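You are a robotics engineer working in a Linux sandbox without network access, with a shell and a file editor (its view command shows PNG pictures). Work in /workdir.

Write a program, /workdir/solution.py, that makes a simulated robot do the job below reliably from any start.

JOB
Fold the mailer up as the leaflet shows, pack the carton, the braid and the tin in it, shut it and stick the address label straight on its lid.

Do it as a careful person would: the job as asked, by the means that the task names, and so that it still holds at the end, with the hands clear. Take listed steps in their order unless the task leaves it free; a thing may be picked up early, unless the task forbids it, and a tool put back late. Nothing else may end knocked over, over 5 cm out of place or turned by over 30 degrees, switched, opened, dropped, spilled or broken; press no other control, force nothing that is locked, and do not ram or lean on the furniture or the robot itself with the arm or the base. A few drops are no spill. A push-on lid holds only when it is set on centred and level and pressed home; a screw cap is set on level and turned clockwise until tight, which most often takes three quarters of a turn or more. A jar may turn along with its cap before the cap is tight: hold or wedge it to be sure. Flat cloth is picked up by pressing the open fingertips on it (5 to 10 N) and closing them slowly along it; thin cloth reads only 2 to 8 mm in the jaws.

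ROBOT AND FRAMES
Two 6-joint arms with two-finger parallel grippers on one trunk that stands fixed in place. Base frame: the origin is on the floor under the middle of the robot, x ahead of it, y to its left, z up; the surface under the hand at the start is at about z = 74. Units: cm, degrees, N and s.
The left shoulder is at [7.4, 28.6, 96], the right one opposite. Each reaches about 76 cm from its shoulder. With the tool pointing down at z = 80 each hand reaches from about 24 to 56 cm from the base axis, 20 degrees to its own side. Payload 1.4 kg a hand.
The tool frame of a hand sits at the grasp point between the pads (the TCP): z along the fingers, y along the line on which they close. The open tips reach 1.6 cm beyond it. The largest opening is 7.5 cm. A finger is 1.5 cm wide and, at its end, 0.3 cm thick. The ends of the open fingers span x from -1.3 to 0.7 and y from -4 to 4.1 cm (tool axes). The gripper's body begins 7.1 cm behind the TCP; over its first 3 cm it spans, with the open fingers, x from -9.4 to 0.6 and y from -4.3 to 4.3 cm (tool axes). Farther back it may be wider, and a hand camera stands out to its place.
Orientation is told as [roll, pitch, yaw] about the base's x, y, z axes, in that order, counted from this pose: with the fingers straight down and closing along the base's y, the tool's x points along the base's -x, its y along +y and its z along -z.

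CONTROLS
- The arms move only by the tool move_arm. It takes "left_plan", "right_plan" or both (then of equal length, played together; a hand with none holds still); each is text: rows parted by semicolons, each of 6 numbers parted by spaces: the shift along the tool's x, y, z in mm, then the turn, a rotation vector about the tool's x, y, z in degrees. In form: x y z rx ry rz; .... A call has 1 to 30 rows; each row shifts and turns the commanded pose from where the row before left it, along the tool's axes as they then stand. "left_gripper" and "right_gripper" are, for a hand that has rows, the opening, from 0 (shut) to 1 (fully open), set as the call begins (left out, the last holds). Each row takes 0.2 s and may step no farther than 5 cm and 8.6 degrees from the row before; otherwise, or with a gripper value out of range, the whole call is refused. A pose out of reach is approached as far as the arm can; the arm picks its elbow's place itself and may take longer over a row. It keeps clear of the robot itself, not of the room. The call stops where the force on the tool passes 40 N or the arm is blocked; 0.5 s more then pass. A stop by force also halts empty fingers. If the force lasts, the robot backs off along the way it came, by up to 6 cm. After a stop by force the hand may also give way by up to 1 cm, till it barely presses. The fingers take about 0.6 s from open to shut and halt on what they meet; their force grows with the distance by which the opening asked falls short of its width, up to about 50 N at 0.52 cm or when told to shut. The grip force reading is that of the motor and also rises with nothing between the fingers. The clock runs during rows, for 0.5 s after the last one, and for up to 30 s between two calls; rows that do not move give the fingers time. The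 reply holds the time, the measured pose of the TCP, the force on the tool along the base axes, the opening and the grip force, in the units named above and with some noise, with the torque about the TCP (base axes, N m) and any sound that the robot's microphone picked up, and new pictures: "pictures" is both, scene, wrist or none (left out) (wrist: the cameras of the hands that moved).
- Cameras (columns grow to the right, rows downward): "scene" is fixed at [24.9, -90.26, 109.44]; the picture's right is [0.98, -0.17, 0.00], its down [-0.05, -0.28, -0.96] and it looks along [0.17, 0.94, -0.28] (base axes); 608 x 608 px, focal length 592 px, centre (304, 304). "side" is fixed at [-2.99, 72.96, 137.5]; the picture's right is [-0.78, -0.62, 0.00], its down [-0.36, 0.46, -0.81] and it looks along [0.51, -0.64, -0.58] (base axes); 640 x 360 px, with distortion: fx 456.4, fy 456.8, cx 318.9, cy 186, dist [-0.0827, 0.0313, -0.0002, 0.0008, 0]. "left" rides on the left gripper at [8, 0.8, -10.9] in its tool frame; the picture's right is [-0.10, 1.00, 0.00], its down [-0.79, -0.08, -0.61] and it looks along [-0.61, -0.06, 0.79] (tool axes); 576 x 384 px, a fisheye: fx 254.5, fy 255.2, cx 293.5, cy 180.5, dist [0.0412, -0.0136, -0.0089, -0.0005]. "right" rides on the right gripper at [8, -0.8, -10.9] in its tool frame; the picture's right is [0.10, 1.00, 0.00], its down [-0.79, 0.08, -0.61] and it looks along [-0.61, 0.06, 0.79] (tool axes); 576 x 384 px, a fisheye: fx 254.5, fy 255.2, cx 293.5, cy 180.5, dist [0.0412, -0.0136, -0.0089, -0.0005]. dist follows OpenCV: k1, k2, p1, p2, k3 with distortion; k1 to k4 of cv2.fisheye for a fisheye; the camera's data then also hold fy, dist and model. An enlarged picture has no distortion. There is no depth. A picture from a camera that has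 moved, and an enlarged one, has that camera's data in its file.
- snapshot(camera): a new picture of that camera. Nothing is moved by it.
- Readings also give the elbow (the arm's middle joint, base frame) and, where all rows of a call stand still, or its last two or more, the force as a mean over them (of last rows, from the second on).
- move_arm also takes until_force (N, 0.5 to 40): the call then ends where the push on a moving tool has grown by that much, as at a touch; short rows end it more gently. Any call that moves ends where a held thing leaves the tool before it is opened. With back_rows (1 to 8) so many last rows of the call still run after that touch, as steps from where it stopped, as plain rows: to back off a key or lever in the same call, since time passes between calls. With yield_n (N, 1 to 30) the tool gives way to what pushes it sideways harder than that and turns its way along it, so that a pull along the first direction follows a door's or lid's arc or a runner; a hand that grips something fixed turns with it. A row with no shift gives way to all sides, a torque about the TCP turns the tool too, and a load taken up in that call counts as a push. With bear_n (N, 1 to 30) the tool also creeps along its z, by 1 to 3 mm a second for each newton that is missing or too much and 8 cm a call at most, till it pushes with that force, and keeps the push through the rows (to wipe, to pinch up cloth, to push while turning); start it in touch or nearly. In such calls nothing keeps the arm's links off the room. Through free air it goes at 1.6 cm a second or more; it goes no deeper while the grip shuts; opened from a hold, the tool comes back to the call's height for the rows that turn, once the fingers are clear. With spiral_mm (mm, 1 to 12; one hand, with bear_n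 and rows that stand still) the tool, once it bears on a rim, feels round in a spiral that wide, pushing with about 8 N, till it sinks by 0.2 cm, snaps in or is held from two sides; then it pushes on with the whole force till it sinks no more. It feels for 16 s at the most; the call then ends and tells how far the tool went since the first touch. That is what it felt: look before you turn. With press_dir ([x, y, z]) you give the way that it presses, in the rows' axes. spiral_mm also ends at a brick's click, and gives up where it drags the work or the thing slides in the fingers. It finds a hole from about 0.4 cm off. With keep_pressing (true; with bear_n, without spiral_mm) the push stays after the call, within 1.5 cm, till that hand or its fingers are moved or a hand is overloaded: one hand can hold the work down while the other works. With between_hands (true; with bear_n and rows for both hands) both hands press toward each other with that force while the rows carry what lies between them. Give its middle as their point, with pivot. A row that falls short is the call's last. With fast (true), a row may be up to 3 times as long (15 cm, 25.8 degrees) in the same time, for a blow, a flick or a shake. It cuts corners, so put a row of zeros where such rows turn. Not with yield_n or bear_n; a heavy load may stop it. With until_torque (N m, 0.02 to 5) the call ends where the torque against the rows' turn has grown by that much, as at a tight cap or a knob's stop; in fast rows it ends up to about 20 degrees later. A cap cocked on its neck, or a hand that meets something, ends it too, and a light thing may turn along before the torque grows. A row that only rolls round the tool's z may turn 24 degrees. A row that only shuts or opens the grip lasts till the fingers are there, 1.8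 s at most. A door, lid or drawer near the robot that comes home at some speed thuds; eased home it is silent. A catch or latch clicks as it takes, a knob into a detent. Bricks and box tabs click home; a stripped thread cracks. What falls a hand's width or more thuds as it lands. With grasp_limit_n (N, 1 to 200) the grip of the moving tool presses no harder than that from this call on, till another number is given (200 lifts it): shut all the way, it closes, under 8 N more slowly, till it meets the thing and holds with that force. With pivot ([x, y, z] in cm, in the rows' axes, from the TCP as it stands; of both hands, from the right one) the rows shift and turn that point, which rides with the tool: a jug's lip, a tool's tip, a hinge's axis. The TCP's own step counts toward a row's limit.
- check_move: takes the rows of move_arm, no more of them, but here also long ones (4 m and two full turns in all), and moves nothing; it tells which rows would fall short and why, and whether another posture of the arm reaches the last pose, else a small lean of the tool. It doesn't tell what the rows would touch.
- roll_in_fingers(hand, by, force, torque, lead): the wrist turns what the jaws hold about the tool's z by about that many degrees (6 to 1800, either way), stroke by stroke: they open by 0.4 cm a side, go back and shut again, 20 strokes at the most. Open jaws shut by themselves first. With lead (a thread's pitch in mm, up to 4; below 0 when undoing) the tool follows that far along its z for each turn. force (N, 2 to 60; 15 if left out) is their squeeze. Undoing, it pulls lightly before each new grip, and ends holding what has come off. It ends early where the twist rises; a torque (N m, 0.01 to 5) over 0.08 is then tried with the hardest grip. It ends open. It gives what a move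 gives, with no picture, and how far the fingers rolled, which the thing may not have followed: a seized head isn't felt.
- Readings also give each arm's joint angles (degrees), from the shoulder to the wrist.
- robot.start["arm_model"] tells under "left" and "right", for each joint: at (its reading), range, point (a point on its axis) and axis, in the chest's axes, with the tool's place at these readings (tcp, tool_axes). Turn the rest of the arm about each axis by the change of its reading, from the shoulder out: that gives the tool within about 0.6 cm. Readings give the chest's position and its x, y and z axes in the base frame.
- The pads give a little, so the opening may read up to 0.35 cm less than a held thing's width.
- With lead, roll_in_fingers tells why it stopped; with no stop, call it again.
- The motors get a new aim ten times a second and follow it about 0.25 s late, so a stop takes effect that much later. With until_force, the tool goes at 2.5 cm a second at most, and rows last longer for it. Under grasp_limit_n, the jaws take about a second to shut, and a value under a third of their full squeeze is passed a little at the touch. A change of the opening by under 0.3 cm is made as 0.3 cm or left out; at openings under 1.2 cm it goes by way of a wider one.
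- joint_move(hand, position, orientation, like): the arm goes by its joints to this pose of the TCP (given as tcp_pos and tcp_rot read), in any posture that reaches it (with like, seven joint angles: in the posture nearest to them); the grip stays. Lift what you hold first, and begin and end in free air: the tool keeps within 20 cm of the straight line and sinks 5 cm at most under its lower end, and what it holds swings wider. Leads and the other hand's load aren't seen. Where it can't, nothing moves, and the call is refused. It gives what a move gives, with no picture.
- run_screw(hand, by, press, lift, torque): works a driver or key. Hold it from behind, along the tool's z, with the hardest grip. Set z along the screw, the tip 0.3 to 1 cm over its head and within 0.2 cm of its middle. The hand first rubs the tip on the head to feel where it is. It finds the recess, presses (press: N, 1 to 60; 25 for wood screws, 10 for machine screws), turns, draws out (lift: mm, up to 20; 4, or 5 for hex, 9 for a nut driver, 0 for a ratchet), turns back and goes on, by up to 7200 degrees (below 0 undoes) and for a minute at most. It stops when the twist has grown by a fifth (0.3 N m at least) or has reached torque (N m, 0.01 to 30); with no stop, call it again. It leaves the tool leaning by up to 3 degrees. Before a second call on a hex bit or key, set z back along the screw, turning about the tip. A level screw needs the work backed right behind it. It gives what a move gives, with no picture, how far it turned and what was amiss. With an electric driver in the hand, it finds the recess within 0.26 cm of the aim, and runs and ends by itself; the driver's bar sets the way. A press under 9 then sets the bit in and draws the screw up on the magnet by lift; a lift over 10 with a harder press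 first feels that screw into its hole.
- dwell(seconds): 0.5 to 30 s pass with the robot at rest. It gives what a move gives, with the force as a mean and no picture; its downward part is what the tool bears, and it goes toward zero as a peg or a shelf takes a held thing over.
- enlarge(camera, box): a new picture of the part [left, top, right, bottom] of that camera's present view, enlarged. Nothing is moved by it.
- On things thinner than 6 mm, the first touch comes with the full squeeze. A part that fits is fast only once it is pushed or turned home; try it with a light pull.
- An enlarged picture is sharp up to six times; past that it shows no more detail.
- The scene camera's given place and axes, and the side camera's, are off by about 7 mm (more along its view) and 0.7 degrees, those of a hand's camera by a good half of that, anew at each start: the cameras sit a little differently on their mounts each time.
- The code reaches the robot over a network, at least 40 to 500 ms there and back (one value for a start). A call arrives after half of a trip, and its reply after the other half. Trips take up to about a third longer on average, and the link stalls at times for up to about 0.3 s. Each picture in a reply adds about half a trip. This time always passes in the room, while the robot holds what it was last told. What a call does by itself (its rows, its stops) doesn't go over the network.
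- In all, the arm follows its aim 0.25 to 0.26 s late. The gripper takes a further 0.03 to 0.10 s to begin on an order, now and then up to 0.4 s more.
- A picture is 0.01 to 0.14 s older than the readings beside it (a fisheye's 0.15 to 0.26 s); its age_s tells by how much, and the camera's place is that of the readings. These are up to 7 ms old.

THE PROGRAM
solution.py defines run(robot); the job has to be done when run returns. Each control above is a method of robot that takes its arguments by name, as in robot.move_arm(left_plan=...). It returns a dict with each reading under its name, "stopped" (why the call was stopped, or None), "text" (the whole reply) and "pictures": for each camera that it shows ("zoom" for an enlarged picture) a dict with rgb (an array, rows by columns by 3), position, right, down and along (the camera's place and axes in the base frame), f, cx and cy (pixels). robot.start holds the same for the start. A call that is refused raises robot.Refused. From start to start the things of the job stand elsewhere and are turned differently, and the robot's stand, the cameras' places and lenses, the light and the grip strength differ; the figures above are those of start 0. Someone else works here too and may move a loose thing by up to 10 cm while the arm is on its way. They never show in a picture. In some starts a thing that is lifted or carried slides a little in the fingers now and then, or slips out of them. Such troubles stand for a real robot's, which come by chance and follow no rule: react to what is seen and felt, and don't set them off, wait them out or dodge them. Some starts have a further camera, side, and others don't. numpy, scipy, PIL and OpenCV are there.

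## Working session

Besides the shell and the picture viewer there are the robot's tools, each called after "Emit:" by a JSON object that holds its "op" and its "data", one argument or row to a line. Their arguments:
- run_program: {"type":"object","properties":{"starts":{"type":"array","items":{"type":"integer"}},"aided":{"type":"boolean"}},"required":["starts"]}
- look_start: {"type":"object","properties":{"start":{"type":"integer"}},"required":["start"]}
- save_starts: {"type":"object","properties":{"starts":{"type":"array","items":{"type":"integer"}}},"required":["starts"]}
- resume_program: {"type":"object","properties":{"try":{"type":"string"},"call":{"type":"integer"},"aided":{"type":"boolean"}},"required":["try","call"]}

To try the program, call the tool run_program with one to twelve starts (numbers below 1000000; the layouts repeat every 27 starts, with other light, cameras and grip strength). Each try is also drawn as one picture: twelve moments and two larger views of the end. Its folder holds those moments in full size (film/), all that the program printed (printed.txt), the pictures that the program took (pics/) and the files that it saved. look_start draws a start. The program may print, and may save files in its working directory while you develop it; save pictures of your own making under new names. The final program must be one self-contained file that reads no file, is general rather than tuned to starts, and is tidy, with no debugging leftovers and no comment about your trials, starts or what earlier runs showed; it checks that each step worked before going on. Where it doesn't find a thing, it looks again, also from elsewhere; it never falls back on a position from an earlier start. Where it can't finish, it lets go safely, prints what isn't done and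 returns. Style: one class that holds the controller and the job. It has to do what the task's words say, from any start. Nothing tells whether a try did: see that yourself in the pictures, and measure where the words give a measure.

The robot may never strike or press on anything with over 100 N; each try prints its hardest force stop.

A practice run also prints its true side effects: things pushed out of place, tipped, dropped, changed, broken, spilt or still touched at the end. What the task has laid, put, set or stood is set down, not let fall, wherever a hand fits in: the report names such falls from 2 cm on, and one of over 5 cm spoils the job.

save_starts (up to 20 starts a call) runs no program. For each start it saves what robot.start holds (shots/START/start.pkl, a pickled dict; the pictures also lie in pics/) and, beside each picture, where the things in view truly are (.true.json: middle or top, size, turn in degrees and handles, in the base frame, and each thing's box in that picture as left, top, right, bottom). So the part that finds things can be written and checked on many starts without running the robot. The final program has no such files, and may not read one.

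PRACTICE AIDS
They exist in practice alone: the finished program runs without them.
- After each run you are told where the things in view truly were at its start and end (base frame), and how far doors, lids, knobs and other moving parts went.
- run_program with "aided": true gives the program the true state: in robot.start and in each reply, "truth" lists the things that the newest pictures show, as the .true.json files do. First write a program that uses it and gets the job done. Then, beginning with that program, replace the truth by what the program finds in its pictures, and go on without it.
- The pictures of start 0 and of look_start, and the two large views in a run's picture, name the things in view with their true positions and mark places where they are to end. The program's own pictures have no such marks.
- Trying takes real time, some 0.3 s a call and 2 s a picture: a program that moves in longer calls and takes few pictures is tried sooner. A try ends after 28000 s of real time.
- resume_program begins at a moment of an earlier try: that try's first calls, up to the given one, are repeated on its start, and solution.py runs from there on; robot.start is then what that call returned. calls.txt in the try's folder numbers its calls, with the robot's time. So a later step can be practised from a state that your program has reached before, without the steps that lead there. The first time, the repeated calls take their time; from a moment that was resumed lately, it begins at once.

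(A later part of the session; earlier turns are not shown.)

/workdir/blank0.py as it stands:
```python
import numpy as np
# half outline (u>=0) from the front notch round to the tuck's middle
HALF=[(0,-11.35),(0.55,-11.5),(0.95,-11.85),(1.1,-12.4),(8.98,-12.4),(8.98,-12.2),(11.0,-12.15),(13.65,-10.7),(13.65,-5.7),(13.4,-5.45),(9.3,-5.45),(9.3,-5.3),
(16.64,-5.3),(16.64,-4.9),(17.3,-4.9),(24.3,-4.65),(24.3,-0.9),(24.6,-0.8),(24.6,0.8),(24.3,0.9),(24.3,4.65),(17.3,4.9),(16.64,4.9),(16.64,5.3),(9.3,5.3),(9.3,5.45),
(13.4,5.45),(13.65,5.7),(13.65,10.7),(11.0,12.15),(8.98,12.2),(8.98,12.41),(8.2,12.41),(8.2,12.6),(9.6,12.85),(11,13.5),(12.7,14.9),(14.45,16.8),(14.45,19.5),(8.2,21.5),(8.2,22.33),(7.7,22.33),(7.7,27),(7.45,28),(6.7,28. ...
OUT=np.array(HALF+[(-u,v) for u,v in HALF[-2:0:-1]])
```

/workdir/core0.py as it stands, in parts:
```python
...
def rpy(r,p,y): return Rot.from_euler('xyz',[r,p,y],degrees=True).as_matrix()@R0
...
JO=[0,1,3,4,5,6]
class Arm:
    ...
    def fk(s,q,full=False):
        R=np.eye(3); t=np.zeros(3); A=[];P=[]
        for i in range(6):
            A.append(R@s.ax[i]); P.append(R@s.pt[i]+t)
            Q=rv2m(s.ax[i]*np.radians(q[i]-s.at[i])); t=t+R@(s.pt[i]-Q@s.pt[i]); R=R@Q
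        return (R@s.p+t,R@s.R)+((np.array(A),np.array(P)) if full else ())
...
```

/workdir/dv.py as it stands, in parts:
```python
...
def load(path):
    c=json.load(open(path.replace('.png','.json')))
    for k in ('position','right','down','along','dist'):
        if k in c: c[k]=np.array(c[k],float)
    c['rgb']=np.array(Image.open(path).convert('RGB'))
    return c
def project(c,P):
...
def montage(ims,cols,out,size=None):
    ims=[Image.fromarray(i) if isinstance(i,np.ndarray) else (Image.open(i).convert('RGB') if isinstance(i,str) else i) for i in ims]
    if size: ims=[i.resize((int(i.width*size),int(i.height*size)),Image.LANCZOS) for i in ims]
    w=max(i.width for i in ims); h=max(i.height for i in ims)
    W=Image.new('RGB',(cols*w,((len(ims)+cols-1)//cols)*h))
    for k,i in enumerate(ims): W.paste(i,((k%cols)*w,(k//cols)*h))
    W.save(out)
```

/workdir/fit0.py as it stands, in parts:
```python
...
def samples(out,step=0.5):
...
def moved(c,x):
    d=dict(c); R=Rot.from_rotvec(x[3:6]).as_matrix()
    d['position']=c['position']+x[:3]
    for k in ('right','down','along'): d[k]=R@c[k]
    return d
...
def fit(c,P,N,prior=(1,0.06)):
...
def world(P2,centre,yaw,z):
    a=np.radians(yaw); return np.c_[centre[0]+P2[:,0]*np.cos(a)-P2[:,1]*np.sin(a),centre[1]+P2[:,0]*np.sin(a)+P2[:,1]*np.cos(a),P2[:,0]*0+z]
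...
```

View /workdir/v/m.png

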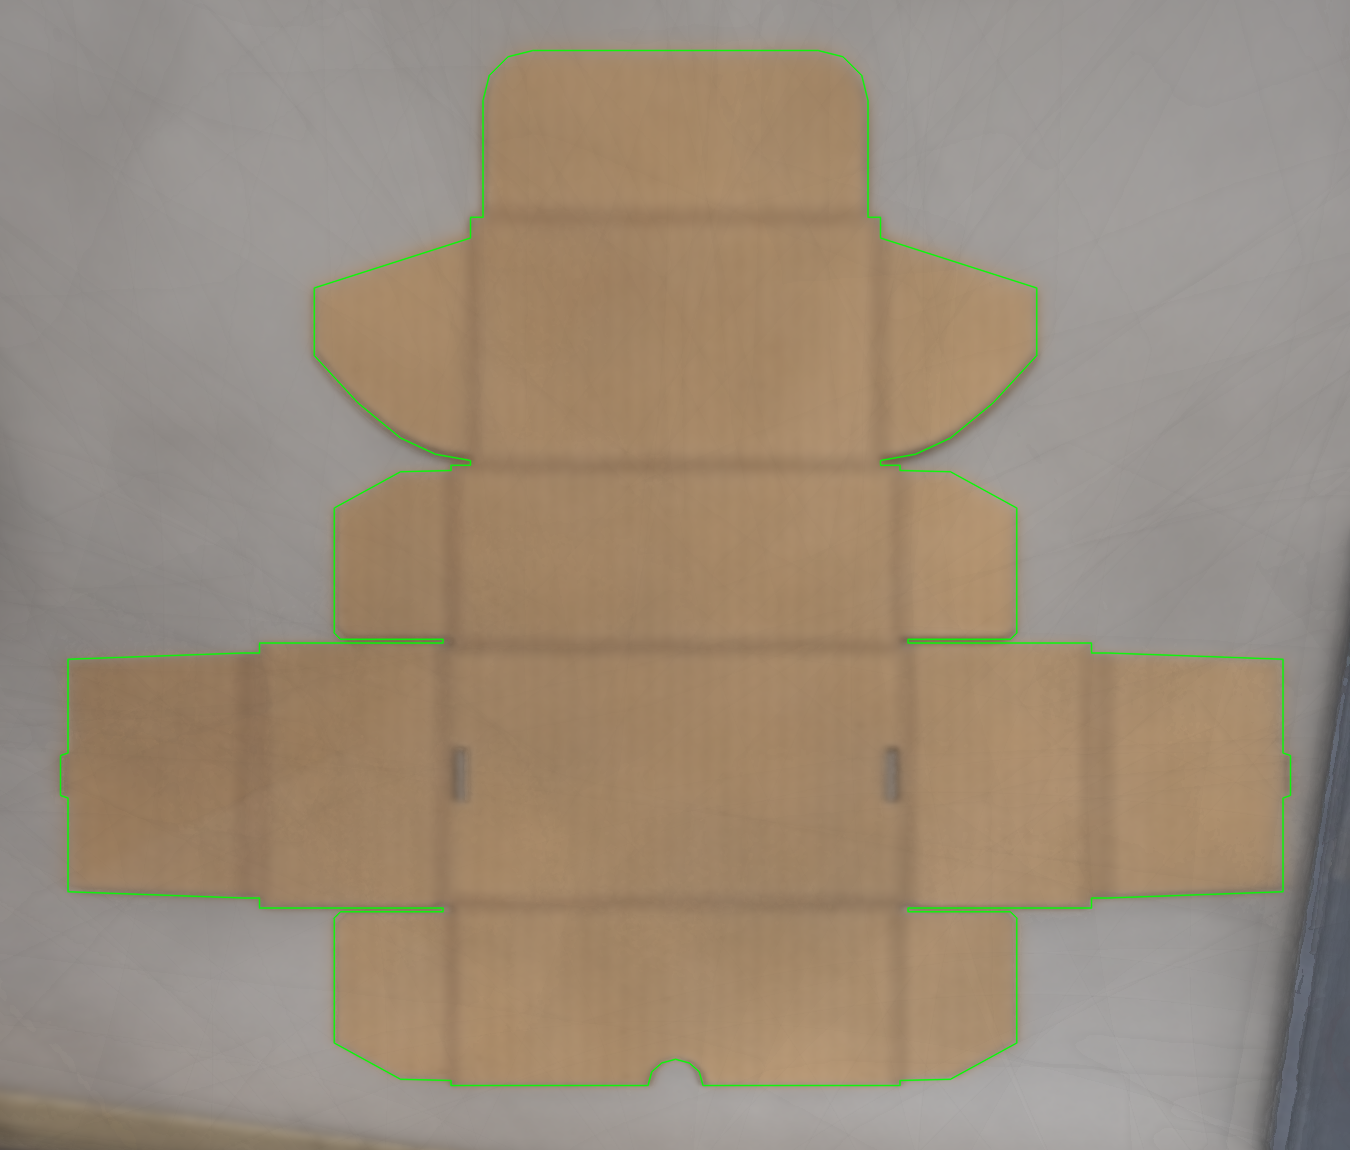

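```bash
cd /workdir; cat > fit1.py <<'E'
from fit0 import *
import core0, sys
from core0 import Arm,JO,rpy,m2rv
st,recs=pickle.load(open(sys.argv[1]+'/recs.pkl','rb'))
T={t['name']:t for t in st['truth']}; m=T['mailer']
P2,N2,I=samples(OUT); P=world(P2,m['centre'],m['yaw'],74.3); N=world(N2,(0,0),m['yaw'],0)
D={'left':[],'right':[]}
for h,m_,r in recs:
    if h not in D: continue
    c=r['pictures'][h]; x,q,nn,ok,e=fit(c,P,N)
    D[h].append((x,c['position'],np.array(m_[h+'_joint angles'])[JO],r['prevq'],np.array(m_[h+'_tcp_pos']),rpy(*m_[h+'_tcp_rot']),np.array(m_[h+'_force']),np.array(m_[h+'_torque'])))
pickle.dump((st['arm_model'],D),open(sys.argv[1]+'/D.pkl','wb'))
E
python3 fit1.py runs/006_start7; cat > fit2.py <<'E'
import pickle,sys,numpy as np
from core0 import *
np.set_printoptions(precision=2,suppress=True,linewidth=200)
am,D=pickle.load(open(sys.argv[1]+'/D.pkl','rb'))
for h in D:
    arm=Arm(am[h],np.array([0,0,96.]))
    print(h,'fk err',np.abs([arm.fk(d[2])[0]-d[4] for d in D[h]]).max(0))
    def design(d,use):
        x,cp,q,pq,p,R,F,M=d; _,_,A,Pt=arm.fk(q,True)
        J=np.r_[np.cross(A,cp-Pt).T,A.T]
        cols={'off':J*np.radians(1),'camp':np.r_[R,0*R]*1.0,'camr':np.r_[0*R,R]*np.radians(1),
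         'world':np.c_[np.r_[np.eye(3),np.zeros((3,3))],np.r_[np.cross(np.eye(3),cp-[35,0,74]).T,np.eye(3)]*np.radians(1)],
         'back':J*np.radians(1)*np.sign(q-pq)}
        # gravity torque
        ms=[(1.2,(Pt[1]+Pt[2])/2,1),(1.0,(Pt[2]+Pt[3])/2,2),(0.4,Pt[4],3),(0.4,Pt[5],4),(0.7,p-R[:,2]*12,5)]
        tau=np.array([sum(A[i]@np.cross(c-Pt[i],[0,0,-9.8*m/100]) for m,c,k in ms if k>=i) for i in range(6)])
        cols['grav']=(J*np.radians(1)*tau)[:,1:5]
        cols['gsign']=(J*np.radians(1)*np.tanh(tau/0.1))[:,1:5]
        cols['scale']=J*np.radians(1)*(q-np.mean([d[2] for d in D[h]],0))/50
        return np.hstack([cols[u] for u in use]),[cols[u].shape[1] for u in use]
    W=np.r_[1,1,1,[30]*3]
    for use in (['off','camp','camr','world'],['off','camp','camr','world','grav'],['off','camp','camr','world','back'],['off','camp','camr','world','scale'],['off','camp','camr','world','grav','back'],['off','camp','camr','world','grav','gsign','back'],['off','camp','camr','world','grav','back','scale']):
        X=np.vstack([design(d,use)[0]*W[:,None] for d in D[h]]); y=np.concatenate([d[0]*W for d in D[h]])
        n=design(D[h][0],use)[1]
        pri=np.concatenate([[{'world':.3,'camp':.3,'camr':.4}.get(u,2)]*k for u,k in zip(use,n)])
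        b=np.linalg.solve(X.T@X/.05**2+np.diag(1/pri**2),X.T@y/.05**2); r=(y-X@b).reshape(-1,6)/W
        print(' ',use[4:],'rms',np.r_[r[:,:3].std(0),np.degrees(r[:,3:].std(0))])
        if len(use)>=6 or len(use)==4: print('       ',dict(zip(use,[v.round(2).tolist() for v in np.split(b,np.cumsum(n)[:-1])])))
E
python3 fit2.py runs/006_start7
```

```text
left fk err [0.05 0.07 0.05]
  [] rms [0.07 0.13 0.09 0.15 0.2  0.14]
        {'off': [-0.24, -0.17, 0.15, 0.89, 0.85, 0.6], 'camp': [0.18, 0.27, -0.01], 'camr': [-0.34, -0.04, -0.1], 'world': [0.23, -0.23, -0.31, 0.48, -0.24, 0.01]}
  ['grav'] rms [0.05 0.11 0.07 0.15 0.1  0.14]
  ['back'] rms [0.07 0.12 0.09 0.11 0.19 0.13]
  ['scale'] rms [0.06 0.1  0.07 0.14 0.13 0.14]
  ['grav', 'back'] rms [0.05 0.11 0.07 0.13 0.1  0.13]
        {'off': [-0.24, -0.51, -0.45, 0.99, 0.91, 0.57], 'camp': [0.22, 0.26, 0.07], 'camr': [-0.31, 0.03, -0.11], 'world': [0.36, -0.36, -0.15, 0.27, -0.43, -0.0], 'grav': [0.05, 0.12, 0.49, 0.44], 'back': [-0.06, -0.0, -0.07, -0.08, -0.07, 0.02]}
  ['grav', 'gsign', 'back'] rms [0.05 0.11 0.07 0.14 0.09 0.12]
        {'off': [-0.22, -0.27, -0.21, 0.98, 0.93, 0.6], 'camp': [0.2, 0.26, 0.07], 'camr': [-0.29, -0.02, -0.12], 'world': [0.36, -0.35, -0.16, 0.28, -0.4, -0.01], 'grav': [0.05, 0.12, 0.18, -0.47], 'gsign': [-0.27, -0.21, 0.18, 0.16], 'back': [-0.07, 0.01, -0.06, -0.07, -0.08, 0.01]}
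  ['grav', 'back', 'scale'] rms [0.06 0.09 0.07 0.12 0.11 0.12]
        {'off': [-0.29, 0.89, -1.19, 1.05, 0.9, 0.53], 'camp': [0.23, 0.24, 0.07], 'camr': [-0.32, -0.11, -0.1], 'world': [0.38, -0.38, -0.09, 0.26, -0.46, 0.0], 'grav': [-0.16, 0.28, 0.17, -0.08], 'back': [-0.04, -0.02, -0.06, -0.09, -0.05, 0.03], 'scale': [-0.14, 1.16, -0.28, -0.4, -0.32, -0.04]}
right fk err [0.04 0.05 0.04]
  [] rms [0.09 0.13 0.09 0.12 0.18 0.13]
        {'off': [0.74, -0.54, 1.26, -1.72, 1.65, -1.45], 'camp': [-0.34, 0.19, 0.06], 'camr': [-0.07, -0.02, -0.09], 'world': [0.13, 0.1, 0.18, -0.74, -0.24, 0.03]}
  ['grav'] rms [0.07 0.11 0.08 0.16 0.12 0.12]
  ['back'] rms [0.07 0.11 0.09 0.12 0.14 0.12]
  ['scale'] rms [0.07 0.07 0.07 0.17 0.13 0.13]
  ['grav', 'back'] rms [0.06 0.1  0.07 0.16 0.09 0.1 ]
        {'off': [0.77, -1.13, 0.01, -1.13, 1.75, -1.44], 'camp': [-0.33, 0.19, 0.08], 'camr': [-0.11, 0.03, -0.11], 'world': [0.2, 0.21, 0.03, -0.55, -0.33, 0.02], 'grav': [0.06, 0.17, 0.31, 0.69], 'back': [-0.11, -0.05, -0.1, -0.13, -0.07, -0.02]}
  ['grav', 'gsign', 'back'] rms [0.06 0.1  0.07 0.15 0.09 0.1 ]
        {'off': [0.77, -0.55, 0.11, -1.18, 1.74, -1.43], 'camp': [-0.33, 0.19, 0.08], 'camr': [-0.1, 0.01, -0.11], 'world': [0.21, 0.21, 0.05, -0.56, -0.33, 0.02], 'grav': [0.06, 0.14, 0.22, 1.36], 'gsign': [-0.55, 0.11, 0.09, -0.13], 'back': [-0.11, -0.05, -0.09, -0.1, -0.07, -0.02]}
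  ['grav', 'back', 'scale'] rms [0.06 0.08 0.07 0.16 0.09 0.11]
        {'off': [0.75, -0.45, -0.3, -1.1, 1.77, -1.46], 'camp': [-0.35, 0.19, 0.0], 'camr': [-0.11, -0.08, -0.11], 'world': [0.23, 0.27, 0.01, -0.54, -0.33, 0.0], 'grav': [-0.05, 0.28, -0.19, 0.27], 'back': [-0.1, -0.05, -0.08, -0.11, -0.06, -0.01], 'scale': [-0.12, 0.36, -0.39, -0.6, -0.21, -0.02]}
```

```bash
cd /workdir
cat > core1.py <<'E'
import json, pickle, time, numpy as np, cv2
from scipy.spatial.transform import Rotation as Rot
R0=np.diag([-1.,1,-1])
def rpy(r,p,y): return Rot.from_euler('xyz',[r,p,y],degrees=True).as_matrix()@R0
def rv2m(v): return cv2.Rodrigues(np.asarray(v,float))[0]
def m2rv(R): return Rot.from_matrix(R).as_rotvec()
def turn(ax,deg): return rv2m(np.array(ax,float)/np.linalg.norm(ax)*np.radians(deg))
def unit(v): v=np.array(v,float); return v/np.linalg.norm(v)
def tool(z,x):
    z=unit(z); x=np.array(x,float); x=unit(x-z*(x@z)); return np.c_[x,np.cross(z,x),z]
JO=[0,1,3,4,5,6]
class Arm:
    def __init__(s,m,chest):
        s.at=np.array(m['at'])[JO]; s.lim=np.array(m['range'])[JO]
        s.pt=np.array(m['point'])[JO]+chest; s.ax=np.array(m['axis'])[JO]; s.ax/=np.linalg.norm(s.ax,axis=1)[:,None]
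        s.p=np.array(m['tcp'])+chest; s.R=Rot.from_matrix(np.array(m['tool_axes']).T).as_matrix()
        s.cal=np.zeros(16)
    def fk(s,q,full=False):
        R=np.eye(3); t=np.zeros(3); A=[];P=[]
        for i in range(6):
            A.append(R@s.ax[i]); P.append(R@s.pt[i]+t)
            Q=rv2m(s.ax[i]*np.radians(q[i]-s.at[i])); t=t+R@(s.pt[i]-Q@s.pt[i]); R=R@Q
        return (R@s.p+t,R@s.R)+((np.array(A),np.array(P)) if full else ())
    def tau(s,q):
        p,R,A,Pt=s.fk(q,True)
        ms=[(1.2,(Pt[1]+Pt[2])/2,1),(1.0,(Pt[2]+Pt[3])/2,2),(0.4,Pt[4],3),(0.4,Pt[5],4),(0.7,p-R[:,2]*12,5)]
        return np.array([sum(A[i]@np.cross(c-Pt[i],[0,0,-9.8*m/100]) for m,c,k in ms if k>=i) for i in range(6)])
    def dq(s,q): return s.cal[:6]+np.r_[0,s.cal[12:16],0]*s.tau(q)
    def true(s,q): return s.fk(q+s.dq(q))
    def ik(s,p,R,q0=None,it=40,margin=0):
        q=np.array(s.at if q0 is None else q0,float)
        for k in range(it):
            pp,RR,A,P=s.fk(q,True)
            e=np.r_[p-pp,20*m2rv(R@RR.T)]
            if np.linalg.norm(e)<0.005: break
            J=np.r_[np.cross(A,pp-P).T,20*A.T]
            d=np.degrees(np.linalg.solve(J.T@J+0.5*np.eye(6),J.T@e)); d*=min(1,20/np.abs(d).max())
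            q=np.clip(q+d,s.lim[:,0]+margin,s.lim[:,1]-margin)
        return q,np.linalg.norm(e)
HANDS=('left','right')
class C:
    def __init__(s,robot,start=None):
        s.robot=robot; s.r=robot.start; start=start or robot.start; s.t0=time.time()
        s.f=open('log.txt','w'); s.shots=[]; s.calls=0
        s.arm={h:Arm(start['arm_model'][h],np.array(start['chest position'])) for h in HANDS}
        s.cmd={h:s.read(h) for h in HANDS}; s.aim={h:s.at(h) for h in HANDS}
        s.o=np.zeros(3); s.B=np.eye(3)
    def frame(s,x,y,yaw): s.o=np.array([x,y,74.]); s.B=turn([0,0,1],yaw)
    def W(s,p,R): return s.o+s.B@np.array(p,float),s.B@R
    def read(s,h): return np.array(s.r[h+'_tcp_pos']),rpy(*s.r[h+'_tcp_rot'])
    def q(s,h): return np.array(s.r[h+'_joint angles'])[JO]
    def at(s,h):
        a=s.arm[h]; q,_=a.ik(*s.read(h),s.q(h)); return a.true(q)
    def log(s,*a): print(*a,file=s.f,flush=True)
    def move(s,ways,grip=None,step=3.0,hold=0,**kw):
        """ways: hand -> list of true poses; equal counts"""
        n=max(len(w) for w in ways.values()); P={h:[] for h in ways}
        for i in range(n):
            seg={h:(s.aim[h] if i==0 else w[min(i-1,len(w)-1)],w[min(i,len(w)-1)]) for h,w in ways.items()}
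            k=int(max(max(1,np.ceil(np.linalg.norm(b[0]-a[0])/step),np.ceil(np.degrees(np.linalg.norm(m2rv(a[1].T@b[1])))/min(7.5,step*4))) for a,b in seg.values()))
            for h,(a,b) in seg.items():
                rv=m2rv(a[1].T@b[1]); P[h]+=[(a[0]+(b[0]-a[0])*j/k,a[1]@rv2m(rv*j/k)) for j in range(1,k+1)]
        rows={}; cm={}
        for h in ways:
            P[h]+=[P[h][-1]]*hold
            a=s.arm[h]; q=s.q(h); pc,Rc=s.cmd[h]; rows[h]=[]; cm[h]=[]
            for p,R in P[h]:
                q,e=a.ik(p,R,q)
                if e>0.3: raise RuntimeError(f'unreachable {h} {p} {q} {e}')
                pr,Rr=a.fk(q-a.dq(q-a.dq(q)))
                rows[h].append(' '.join('%.3f'%x for x in [*(Rc.T@(pr-pc)*10),*np.degrees(m2rv(Rc.T@Rr))])); pc,Rc=pr,Rr; cm[h].append((pc,Rc))
        N=len(P[h])
        for i in range(0,N,30):
            args={h+'_plan':';'.join(rows[h][i:i+30]) for h in ways}
            if grip and i==0: args.update({h+'_gripper':g for h,g in grip.items()})
            s.r=s.robot.move_arm(**args,**kw); s.calls+=1
            for h in ways:
                j=min(N,i+30)-1; s.cmd[h]=cm[h][j]; s.aim[h]=P[h][j]
            if s.r['stopped']: break
        for h in ways:
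            p,R=s.at(h); pa,Ra=s.aim[h]
            s.log(s.calls,h[0],'t',s.r['t'],'aim',np.round(s.B.T@(pa-s.o),2),'err',np.round(s.B.T@(p-pa),2),'rot',np.round(np.degrees(s.B.T@m2rv(R@Ra.T)),1),'F',np.round(s.B.T@s.r[h+'_force'],0),'g',s.r[h+'_finger_gap'],s.r['stopped'] or '',[l for l in s.r['text'].split('\n') if 'sound' in l or 'heard' in l] or '')
            if s.r['stopped']: s.cmd[h]=s.read(h); s.aim[h]=s.at(h)
    def go(s,h,*poses,grip=None,**kw): s.move({h:[s.W(*p) for p in poses]},None if grip is None else {h:grip},**kw)
    def shot(s,cam,box=None):
        r=s.robot.enlarge(camera=cam,box=box) if box else s.robot.snapshot(camera=cam); s.calls+=1
        s.shots.append((cam,r['pictures']['zoom' if box else cam],{h:s.at(h) for h in HANDS},r.get('truth')))
        if r.get('truth'):
            T={t['name']:t for t in r['truth']}
            s.log('   T',{k[7:]:round(t['now']) for k,t in T.items() if 'now' in t},[T['mailer'][k] for k in ('centre','yaw','tilt')] if 'mailer' in T else '')
        return r
    def zoom(s,cam,p,half,start):
        c=start['pictures'][cam]; q=np.array([c['right'],c['down'],c['along']])@(np.array(p)-c['position'])
        x,y=q[:2]/q[2]*c['f']+[c['cx'],c['cy']]; w=half*c['f']/q[2]; H,Wd=c['rgb'].shape[:2]
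        wx=w*Wd/H; x=np.clip(x,wx,Wd-wx); y=np.clip(y,w,H-w)
        return s.shot(cam,[int(x-wx),int(y-w),int(x+wx),int(y+w)])
    def end(s):
        pickle.dump(s.shots,open('shots.pkl','wb')); s.log('real',time.time()-s.t0)
E
cat > fit3.py <<'E'
import pickle,sys,numpy as np
from core1 import *
from scipy.optimize import least_squares
np.set_printoptions(precision=2,suppress=True,linewidth=200)
am,D=pickle.load(open('runs/006_start7/D.pkl','rb'))
arms={h:Arm(am[h],np.array([0,0,96.])) for h in D}
def res(x):
    out=[]
    Rw=turn([0,0,1],x[32])
    for i,h in enumerate(D):
        a=arms[h]; a.cal=x[16*i:16*i+16]
        for d,cp,q,pq,p,R,F,M in D[h]:
            q,_=a.ik(p,R,q); pt,Rt=a.true(q)
            c=pt+Rt@(R.T@(cp-p)+a.cal[6:9]); dR=Rt@rv2m(np.radians(a.cal[9:12]))@R.T
            cm=Rw@(cp+d[:3]-[33.7,1.6,74])+[33.7,1.6,74]
            out+=list((c-cm)/.08)+list(np.degrees(m2rv(dR@(Rw@rv2m(d[3:])).T))/.12)
        out+=list((a.cal-np.r_[np.zeros(12),.05,.13,.35,.35])/np.r_[[1.2]*6,[.3]*3,[.3]*3,.05,.08,.2,.2])
    return np.r_[out,x[32]/.3]
r=least_squares(res,np.zeros(33),max_nfev=8); print(r.x[:16],r.x[16:32],r.x[32],r.fun.std(),sep='\n')
pickle.dump(r.x,open('cal7.pkl','wb'))
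E
python3 fit3.py
cat > head7.py <<'E'
def setup(robot):
    start=pickle.load(open('/workdir/shots/7/start.pkl','rb'))
    c=C(robot,start); x=pickle.load(open('/workdir/cal7.pkl','rb'))
    c.arm['left'].cal=x[:16]; c.arm['right'].cal=x[16:32]; c.aim={h:c.at(h) for h in HANDS}
    c.frame(33.7,1.6,-82+x[32]); c.start=start
    return c
E
cat core1.py head7.py - > solution.py <<'E'
def run(robot):
    c=setup(robot); c.o=np.zeros(3); c.B=np.eye(3)
    c.go('left',([25,45,98],rpy(0,0,0)))
    cam=c.start['pictures']['scene']['position']; p=np.array([36,-30,100.])
    d=unit((p-cam)*[1,1,0]); az=np.degrees(np.arctan2(d[1],d[0]))
    for yaw,g in ((az-90,1),(az,1),(az,0),(az+65,0)):
        c.go('right',(p,rpy(0,0,yaw)),grip=g,hold=3)
        c.zoom('scene',p+[0,0,9],14,c.start)
        c.zoom('scene',p+[0,0,3],6,c.start)
        c.shot('right'); c.shot('right',[200,100,380,220])
    c.end()
E
```

```text
[ 0.06  0.14 -1.46  0.88  1.24  0.79  0.15  0.14  0.23 -0.46  0.12 -0.07  0.04  0.19  0.31  0.51]
[ 1.14 -0.42 -0.94 -0.7   2.23 -1.26 -0.42  0.27  0.15  0.09  0.1  -0.12  0.05  0.17  0.47  0.43]
-0.011348252756095453
1.5786109457651598
```

Emit:
{"op": "run_program", "data": {
  "starts": [7]
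}}

```text
start 7: the program crashed; ended at 12 s after 16 calls; force stops 0; side effects: none; picture: runs/007_start7/film.png
truly, at the start (base frame, cm): mailer middle [33.7, 1.6, 74.1], turned -82.0 degrees; carton middle [42.6, -32.0, 75.2], turned 92.0 degrees; mailer inside top [34.1, 1.6, 74.3], turned -82.0 degrees; braid middle [34.4, -31.8, 75.2], turned 85.0 degrees; tin middle [26.1, -31.6, 75.2], turned 97.0 degrees; address label middle [36.9, 37.2, 81.5], turned -68.0 degrees; mailer front wall middle [25.0, 0.4, 74.1], turned to -0.0 degrees (shut 90.0, open 0.0); mailer left front ear middle [23.7, 11.6, 74.1], turned to -0.0 degrees (shut 90.0, open 0.0); mailer left outer wall middle [32.0, 14.5, 74.1], turned to -0.0 degrees (shut 90.0, open 0.0); mailer left wall top middle [31.5, 18.4, 74.1], turned to 0.0 degrees (shut 90.0, open 0.0); mailer right front ear middle [26.6, -10.7, 74.1], turned to -0.0 degrees (shut 90.0, open 0.0); mailer right wall top middle [36.0, -15.3, 74.1], turned to 0.0 degrees (shut 90.0, open 0.0); mailer right inner wall middle [36.5, -19.1, 74.1], turned to 0.0 degrees (shut 90.0, open 0.0); mailer back wall middle [42.5, 2.7, 74.1], turned to -0.0 degrees (shut 90.0, open 0.0); mailer right outer wall middle [35.4, -11.3, 74.1], turned to -0.0 degrees (shut 90.0, open 0.0); mailer left back ear middle [40.8, 13.9, 74.1], turned to 0.0 degrees (shut 90.0, open 0.0)
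truly, at the end (base frame, cm): mailer middle [33.7, 1.6, 74.1], turned -82.0 degrees; carton middle [42.6, -32.0, 75.2], turned 92.0 degrees; mailer inside top [34.1, 1.6, 74.3], turned -82.0 degrees; braid middle [34.4, -31.8, 75.2], turned 85.0 degrees; tin middle [26.1, -31.6, 75.2], turned 97.0 degrees; address label middle [36.9, 37.2, 81.5], turned -68.0 degrees; order tray middle [34.4, -31.8, 74.6], turned 89.0 degrees; label feeder middle [40.7, 38.7, 77.7], turned -68.0 degrees; mailer right inner wall middle [36.5, -19.1, 74.1], turned to 0.0 degrees (shut 90.0, open 0.0); mailer right wall top middle [36.0, -15.3, 74.1], turned to 0.0 degrees (shut 90.0, open 0.0); mailer right outer wall middle [35.4, -11.3, 74.1], turned to -0.0 degrees (shut 90.0, open 0.0); mailer left inner wall middle [31.0, 22.3, 74.1], turned to 0.0 degrees (shut 90.0, open 0.0); mailer right front ear middle [26.6, -10.7, 74.1], turned to -0.0 degrees (shut 90.0, open 0.0); mailer right back ear middle [43.8, -8.5, 74.1], turned to 0.0 degrees (shut 90.0, open 0.0); mailer left wall top middle [31.5, 18.4, 74.1], turned to 0.0 degrees (shut 90.0, open 0.0); mailer right lid wing middle [52.4, -6.9, 74.1], turned to 0.0 degrees (shut 90.0, open 0.0)
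truly, parts that move: mailer front wall turns from 90 (shut) to 0 (open) degrees: -0 at the start, -0 to -0 on the way, -0 at the end; mailer left front ear turns from 90 (shut) to 0 (open) degrees: -0 at the start, -0 to -0 on the way, -0 at the end; mailer left outer wall turns from 90 (shut) to 0 (open) degrees: -0 at the start, -0 to -0 on the way, -0 at the end; mailer left wall top turns from 90 (shut) to 0 (open) degrees: 0 at the start, 0 to 0 on the way, 0 at the end; mailer right front ear turns from 90 (shut) to 0 (open) degrees: -0 at the start, -0 to -0 on the way, -0 at the end; mailer right wall top turns from 90 (shut) to 0 (open) degrees: 0 at the start, 0 to 0 on the way, 0 at the end; mailer right inner wall turns from 90 (shut) to 0 (open) degrees: 0 at the start, 0 to 0 on the way, 0 at the end; mailer back wall turns from 90 (shut) to 0 (open) degrees: -0 at the start, -0 to -0 on the way, -0 at the end
Traceback (most recent call last):
  File "solution.py", line 111, in run
    c.go('right',(p,rpy(0,0,yaw)),grip=g,hold=3)
    ~~~~^^^^^^^^^^^^^^^^^^^^^^^^^^^^^^^^^^^^^^^^
  File "solution.py", line 84, in go
    def go(s,h,*poses,grip=None,**kw): s.move({h:[s.W(*p) for p in poses]},None if grip is None else {h:grip},**kw)
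                                       ~~~~~~^^^^^^^^^^^^^^^^^^^^^^^^^^^^^^^^^^^^^^^^^^^^^^^^^^^^^^^^^^^^^^^^^^^^^^
  File "solution.py", line 69, in move
    if e>0.3: raise RuntimeError(f'unreachable {h} {p} {q} {e}')
              ^^^^^^^^^^^^^^^^^^^^^^^^^^^^^^^^^^^^^^^^^^^^^^^^^^
RuntimeError: unreachable right [ 36. -30. 100.] [   7.2561098     0.6374788    99.41680849   79.9459336    90.000956
 -118.        ] 1.2400110980238355
```

```bash
cd /workdir; cat runs/007_start7/log.txt; ls runs/007_start7/pics/*.png | xargs -n1 basename | tr '\n' ' '; cat > t.py <<'E'
from fit0 import *
from core1 import *
p=np.array([36,-30,100.]); cam=np.array([16.39,-86.79,110.66]); d=unit((p-cam)*[1,1,0]); az=np.degrees(np.arctan2(d[1],d[0]))
x=np.r_[0.57,-0.15,0.67,np.radians([-.5,-.2,-.6])]
def view(f,yaw,ax,off,ar,zr,ppc):
    c=moved(load(f),x); R=rpy(0,0,yaw)
    a=np.arange(ar[0],ar[1],1/ppc); z=np.arange(zr[0],zr[1],1/ppc); A,Z=np.meshgrid(a,z)
    P=p+A[...,None]*R[:,ax]+Z[...,None]*R[:,2]+off*R[:,1-ax]
    q=project(c,P).astype(np.float32); im=cv2.remap(c['rgb'],q[...,0],q[...,1],cv2.INTER_CUBIC)
    im=(255*(im/255.)**0.55).astype(np.uint8); o=im.copy()
    for u in range(ar[0],ar[1]):
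        if u%2==0: cv2.line(o,((u-ar[0])*ppc,0),((u-ar[0])*ppc,2000),(255,255,0) if u==0 else (0,255,0),1); cv2.putText(im,str(u),((u-ar[0])*ppc+2,12),0,.4,(255,0,0))
    for u in range(zr[0],zr[1]):
        if u%2==0: cv2.line(o,(0,(u-zr[0])*ppc),(2000,(u-zr[0])*ppc),(255,255,0) if u==0 else (0,255,0),1); cv2.putText(im,str(u),(2,(u-zr[0])*ppc+12),0,.4,(255,0,0))
    return cv2.addWeighted(im,.75,o,.25,0)
D='runs/007_start7/pics/'
montage([view(D+'003_zoom.png',az-90,0,-4,(-12,14),(-22,4),24),view(D+'008_zoom.png',az,1,0.6,(-12,14),(-22,4),24),view(D+'013_zoom.png',az,1,0.6,(-12,14),(-22,4),24),
view(D+'004_zoom.png',az-90,0,-4,(-8,4),(-9,3),52),view(D+'009_zoom.png',az,1,0.6,(-6,6),(-9,3),52),view(D+'014_zoom.png',az,1,0.6,(-6,6),(-9,3),52)],3,'v/m.png')
E
python3 t.py
```

```text
1 l t 3.4 aim [25. 45. 98.] err [0.11 0.3  0.23] rot [0.2 0.4 0.2] F [-3. -2. -2.] g 7.5  
2 r t 5.6 aim [ 36. -30. 100.] err [-0.1  -0.3  -0.01] rot [-0.1 -0.  -0.2] F [-4. -0. -2.] g 7.5  
7 r t 9.5 aim [ 36. -30. 100.] err [-0.03 -0.04 -0.02] rot [ 0.   0.2 -0.3] F [ 2. -1.  1.] g 7.5  
12 r t 11.6 aim [ 36. -30. 100.] err [ 0.04 -0.05  0.03] rot [ 0.1  0.  -0.1] F [-0. -1. -0.] g 0.0  
000_left.png 000_right.png 000_scene.png 000_side.png 004_zoom.png 005_zoom.png 006_right.png 007_zoom.png 009_zoom.png 010_zoom.png 011_right.png 012_zoom.png 015_zoom.png 016_zoom.png 017_right.png 018_zoom.png Traceback (most recent call last):
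  File "/workdir/t.py", line 17, in <module>
    montage([view(D+'003_zoom.png',az-90,0,-4,(-12,14),(-22,4),24),view(D+'008_zoom.png',az,1,0.6,(-12,14),(-22,4),24),view(D+'013_zoom.png',az,1,0.6,(-12,14),(-22,4),24),
             ~~~~^^^^^^^^^^^^^^^^^^^^^^^^^^^^^^^^^^^^^^^^^^^^^^^^^
  File "/workdir/t.py", line 6, in view
    c=moved(load(f),x); R=rpy(0,0,yaw)
            ~~~~^^^
  File "/workdir/dv.py", line 5, in load
    c=json.load(open(path.replace('.png','.json')))
                ~~~~^^^^^^^^^^^^^^^^^^^^^^^^^^^^^^
FileNotFoundError: [Errno 2] No such file or directory: 'runs/007_start7/pics/003_zoom.json'
```

View /workdir/v/m.png

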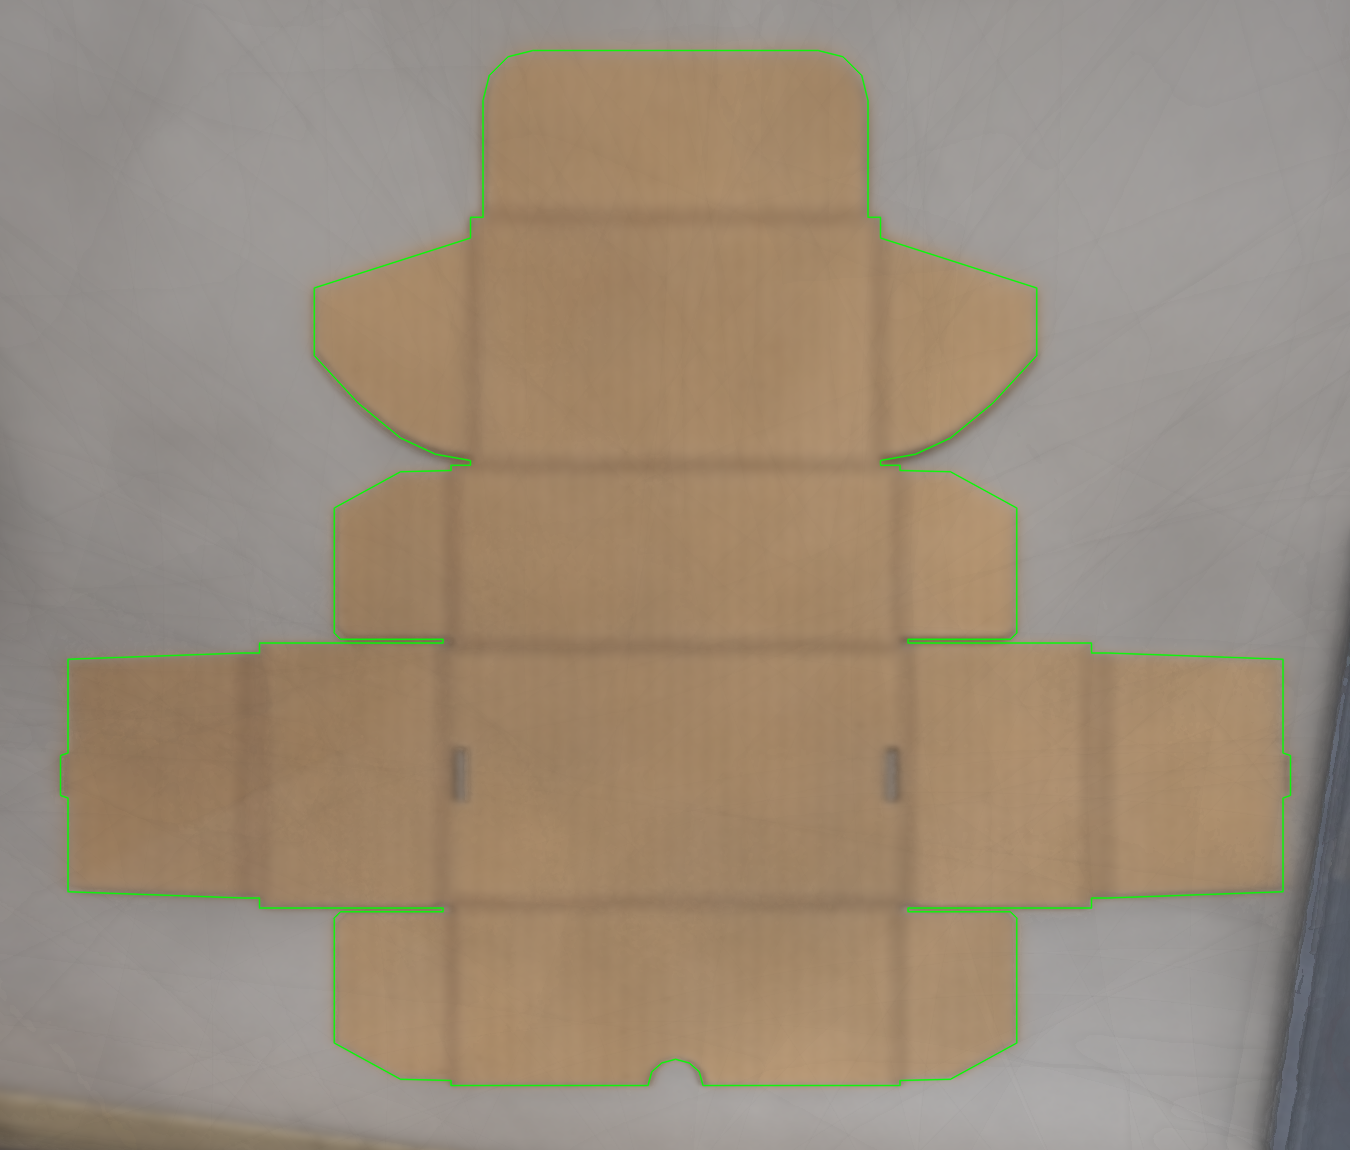

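```bash
cd /workdir; rm v/m.png; sed -i "s/003_zoom/XA/; s/008_zoom/XB/; s/013_zoom/XC/; s/004_zoom/005_zoom/; s/009_zoom/010_zoom/; s/014_zoom/016_zoom/; s/XA/004_zoom/; s/XB/009_zoom/; s/XC/015_zoom/" t.py; python3 t.py
```

```text
(no output)
```

View /workdir/v/m.png

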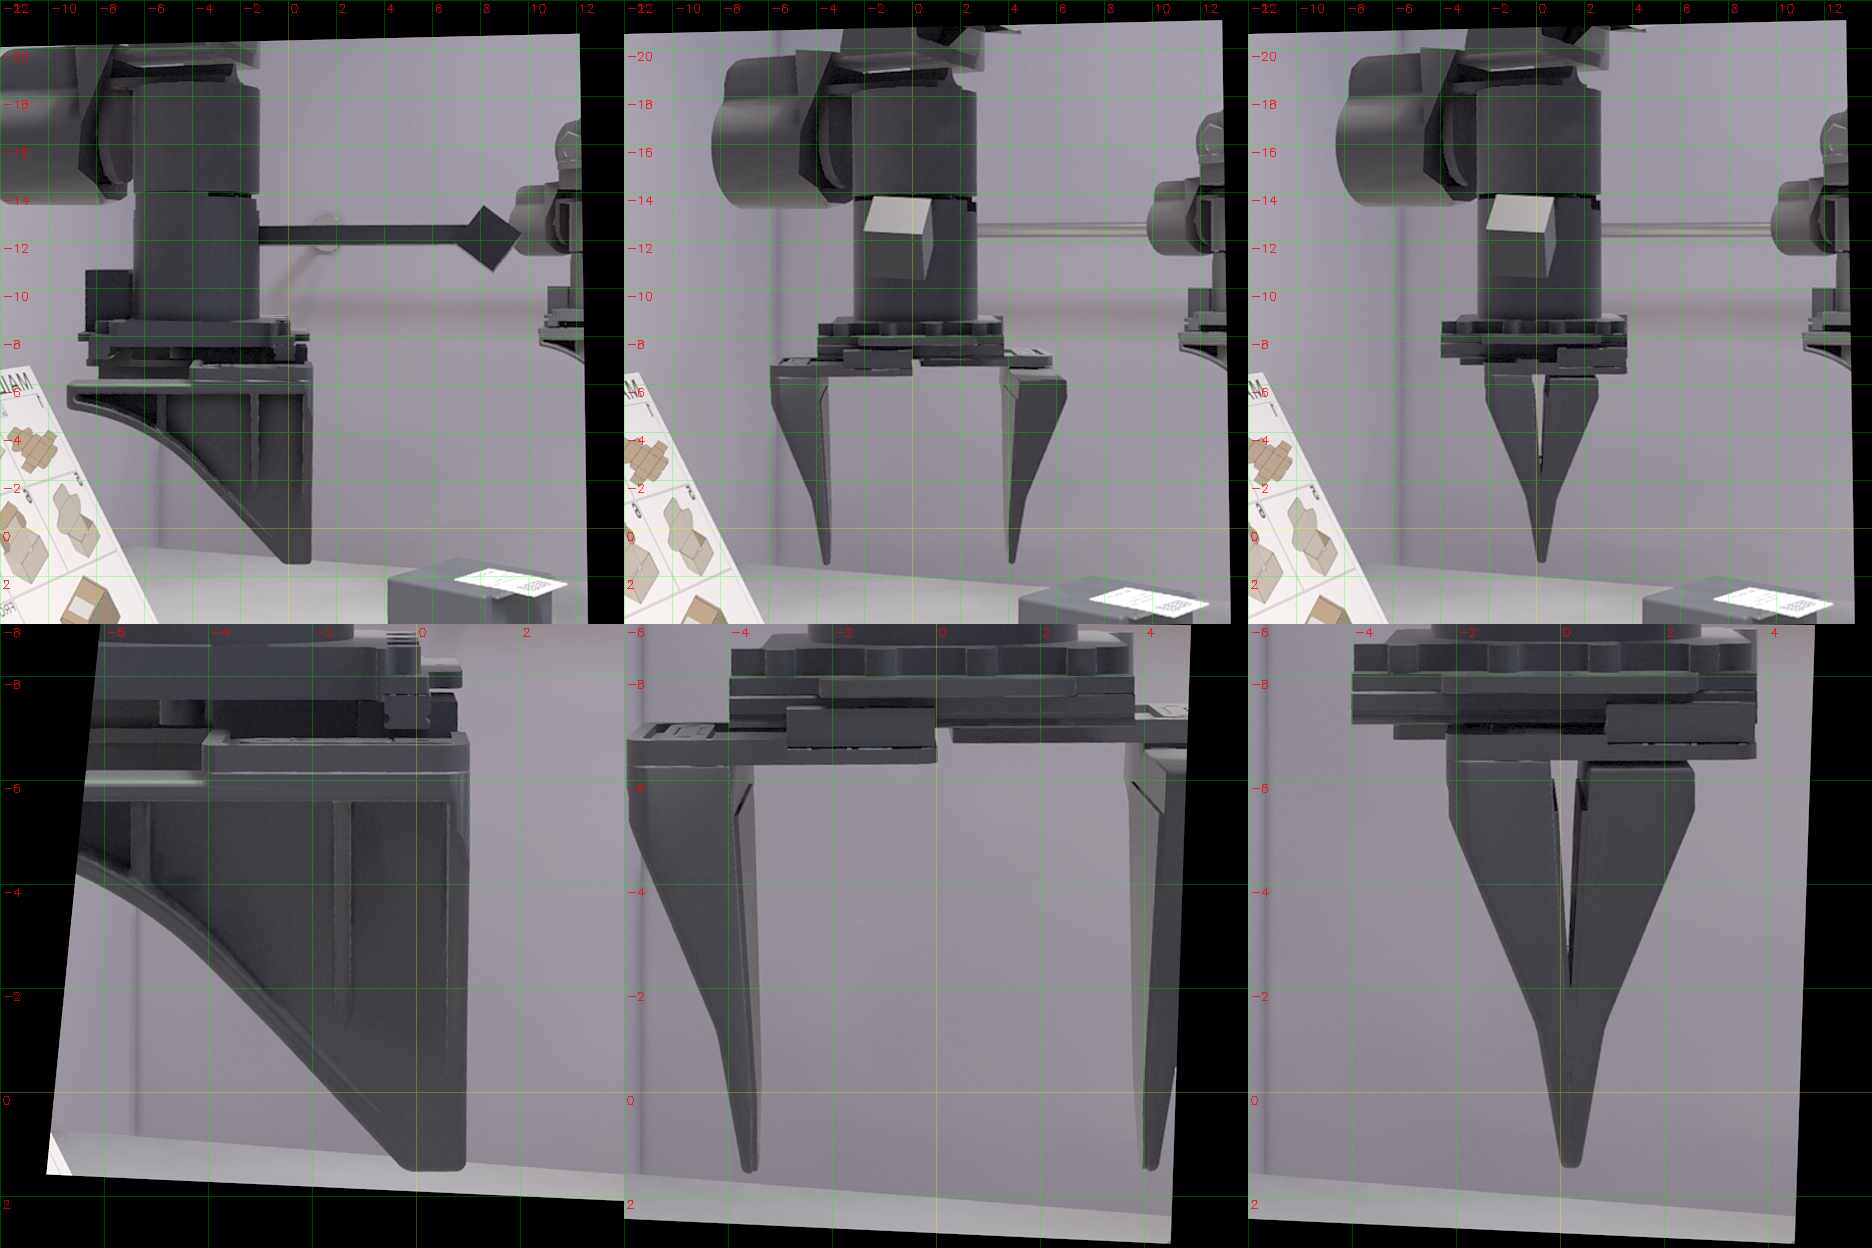

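```bash
cd /workdir
cat >> head7.py <<'E'
def P(pt,R,tp=(0,0,1.6)): return np.array(pt,float)-R@np.array(tp,float),R
def low(R,gap=7.5):
    """outer tip corner of the lower finger"""
    return np.array([0,-np.sign(R[2,1])*(gap/2+.2),1.6])
E
cat core1.py head7.py - > solution.py <<'E'
def run(robot):
    c=setup(robot)
    Rd=tool([0,0,-1],[0,-1,0])
    c.go('left',P([-1,0,6],Rd))
    for z in (1,.6,.4,.2,0,-.2,-.4,-.6):
        c.go('left',P([-1,0,z],Rd),hold=3)
    R=tool([-.64,0,-.77],[0,-1,0]); tp=low(R)
    c.go('right',P([25.5,-2.5,8],R,tp))
    for z in (1,.5,.3,.1,-.1,-.3):
        c.go('right',P([25.5,-2.5,z],R,tp),hold=3)
    c.go('right',P([25.5,-2.5,-.1],R,tp),hold=3)
    c.shot('right')
    for u in (25,24.5,24,23.5,23):
        c.go('right',P([u,-2.5,-.1],R,tp),hold=3,step=.5)
    c.shot('right'); c.shot('right',[120,100,300,220])
    for z in (.3,.7,1.2):
        c.go('right',P([23,-2.5,z],R,tp),hold=3,step=.5)
        c.shot('right')
    c.zoom('scene',c.W([20,0,2],R)[0],10,c.start)
    c.end()
E
```

```text
(no output)
```

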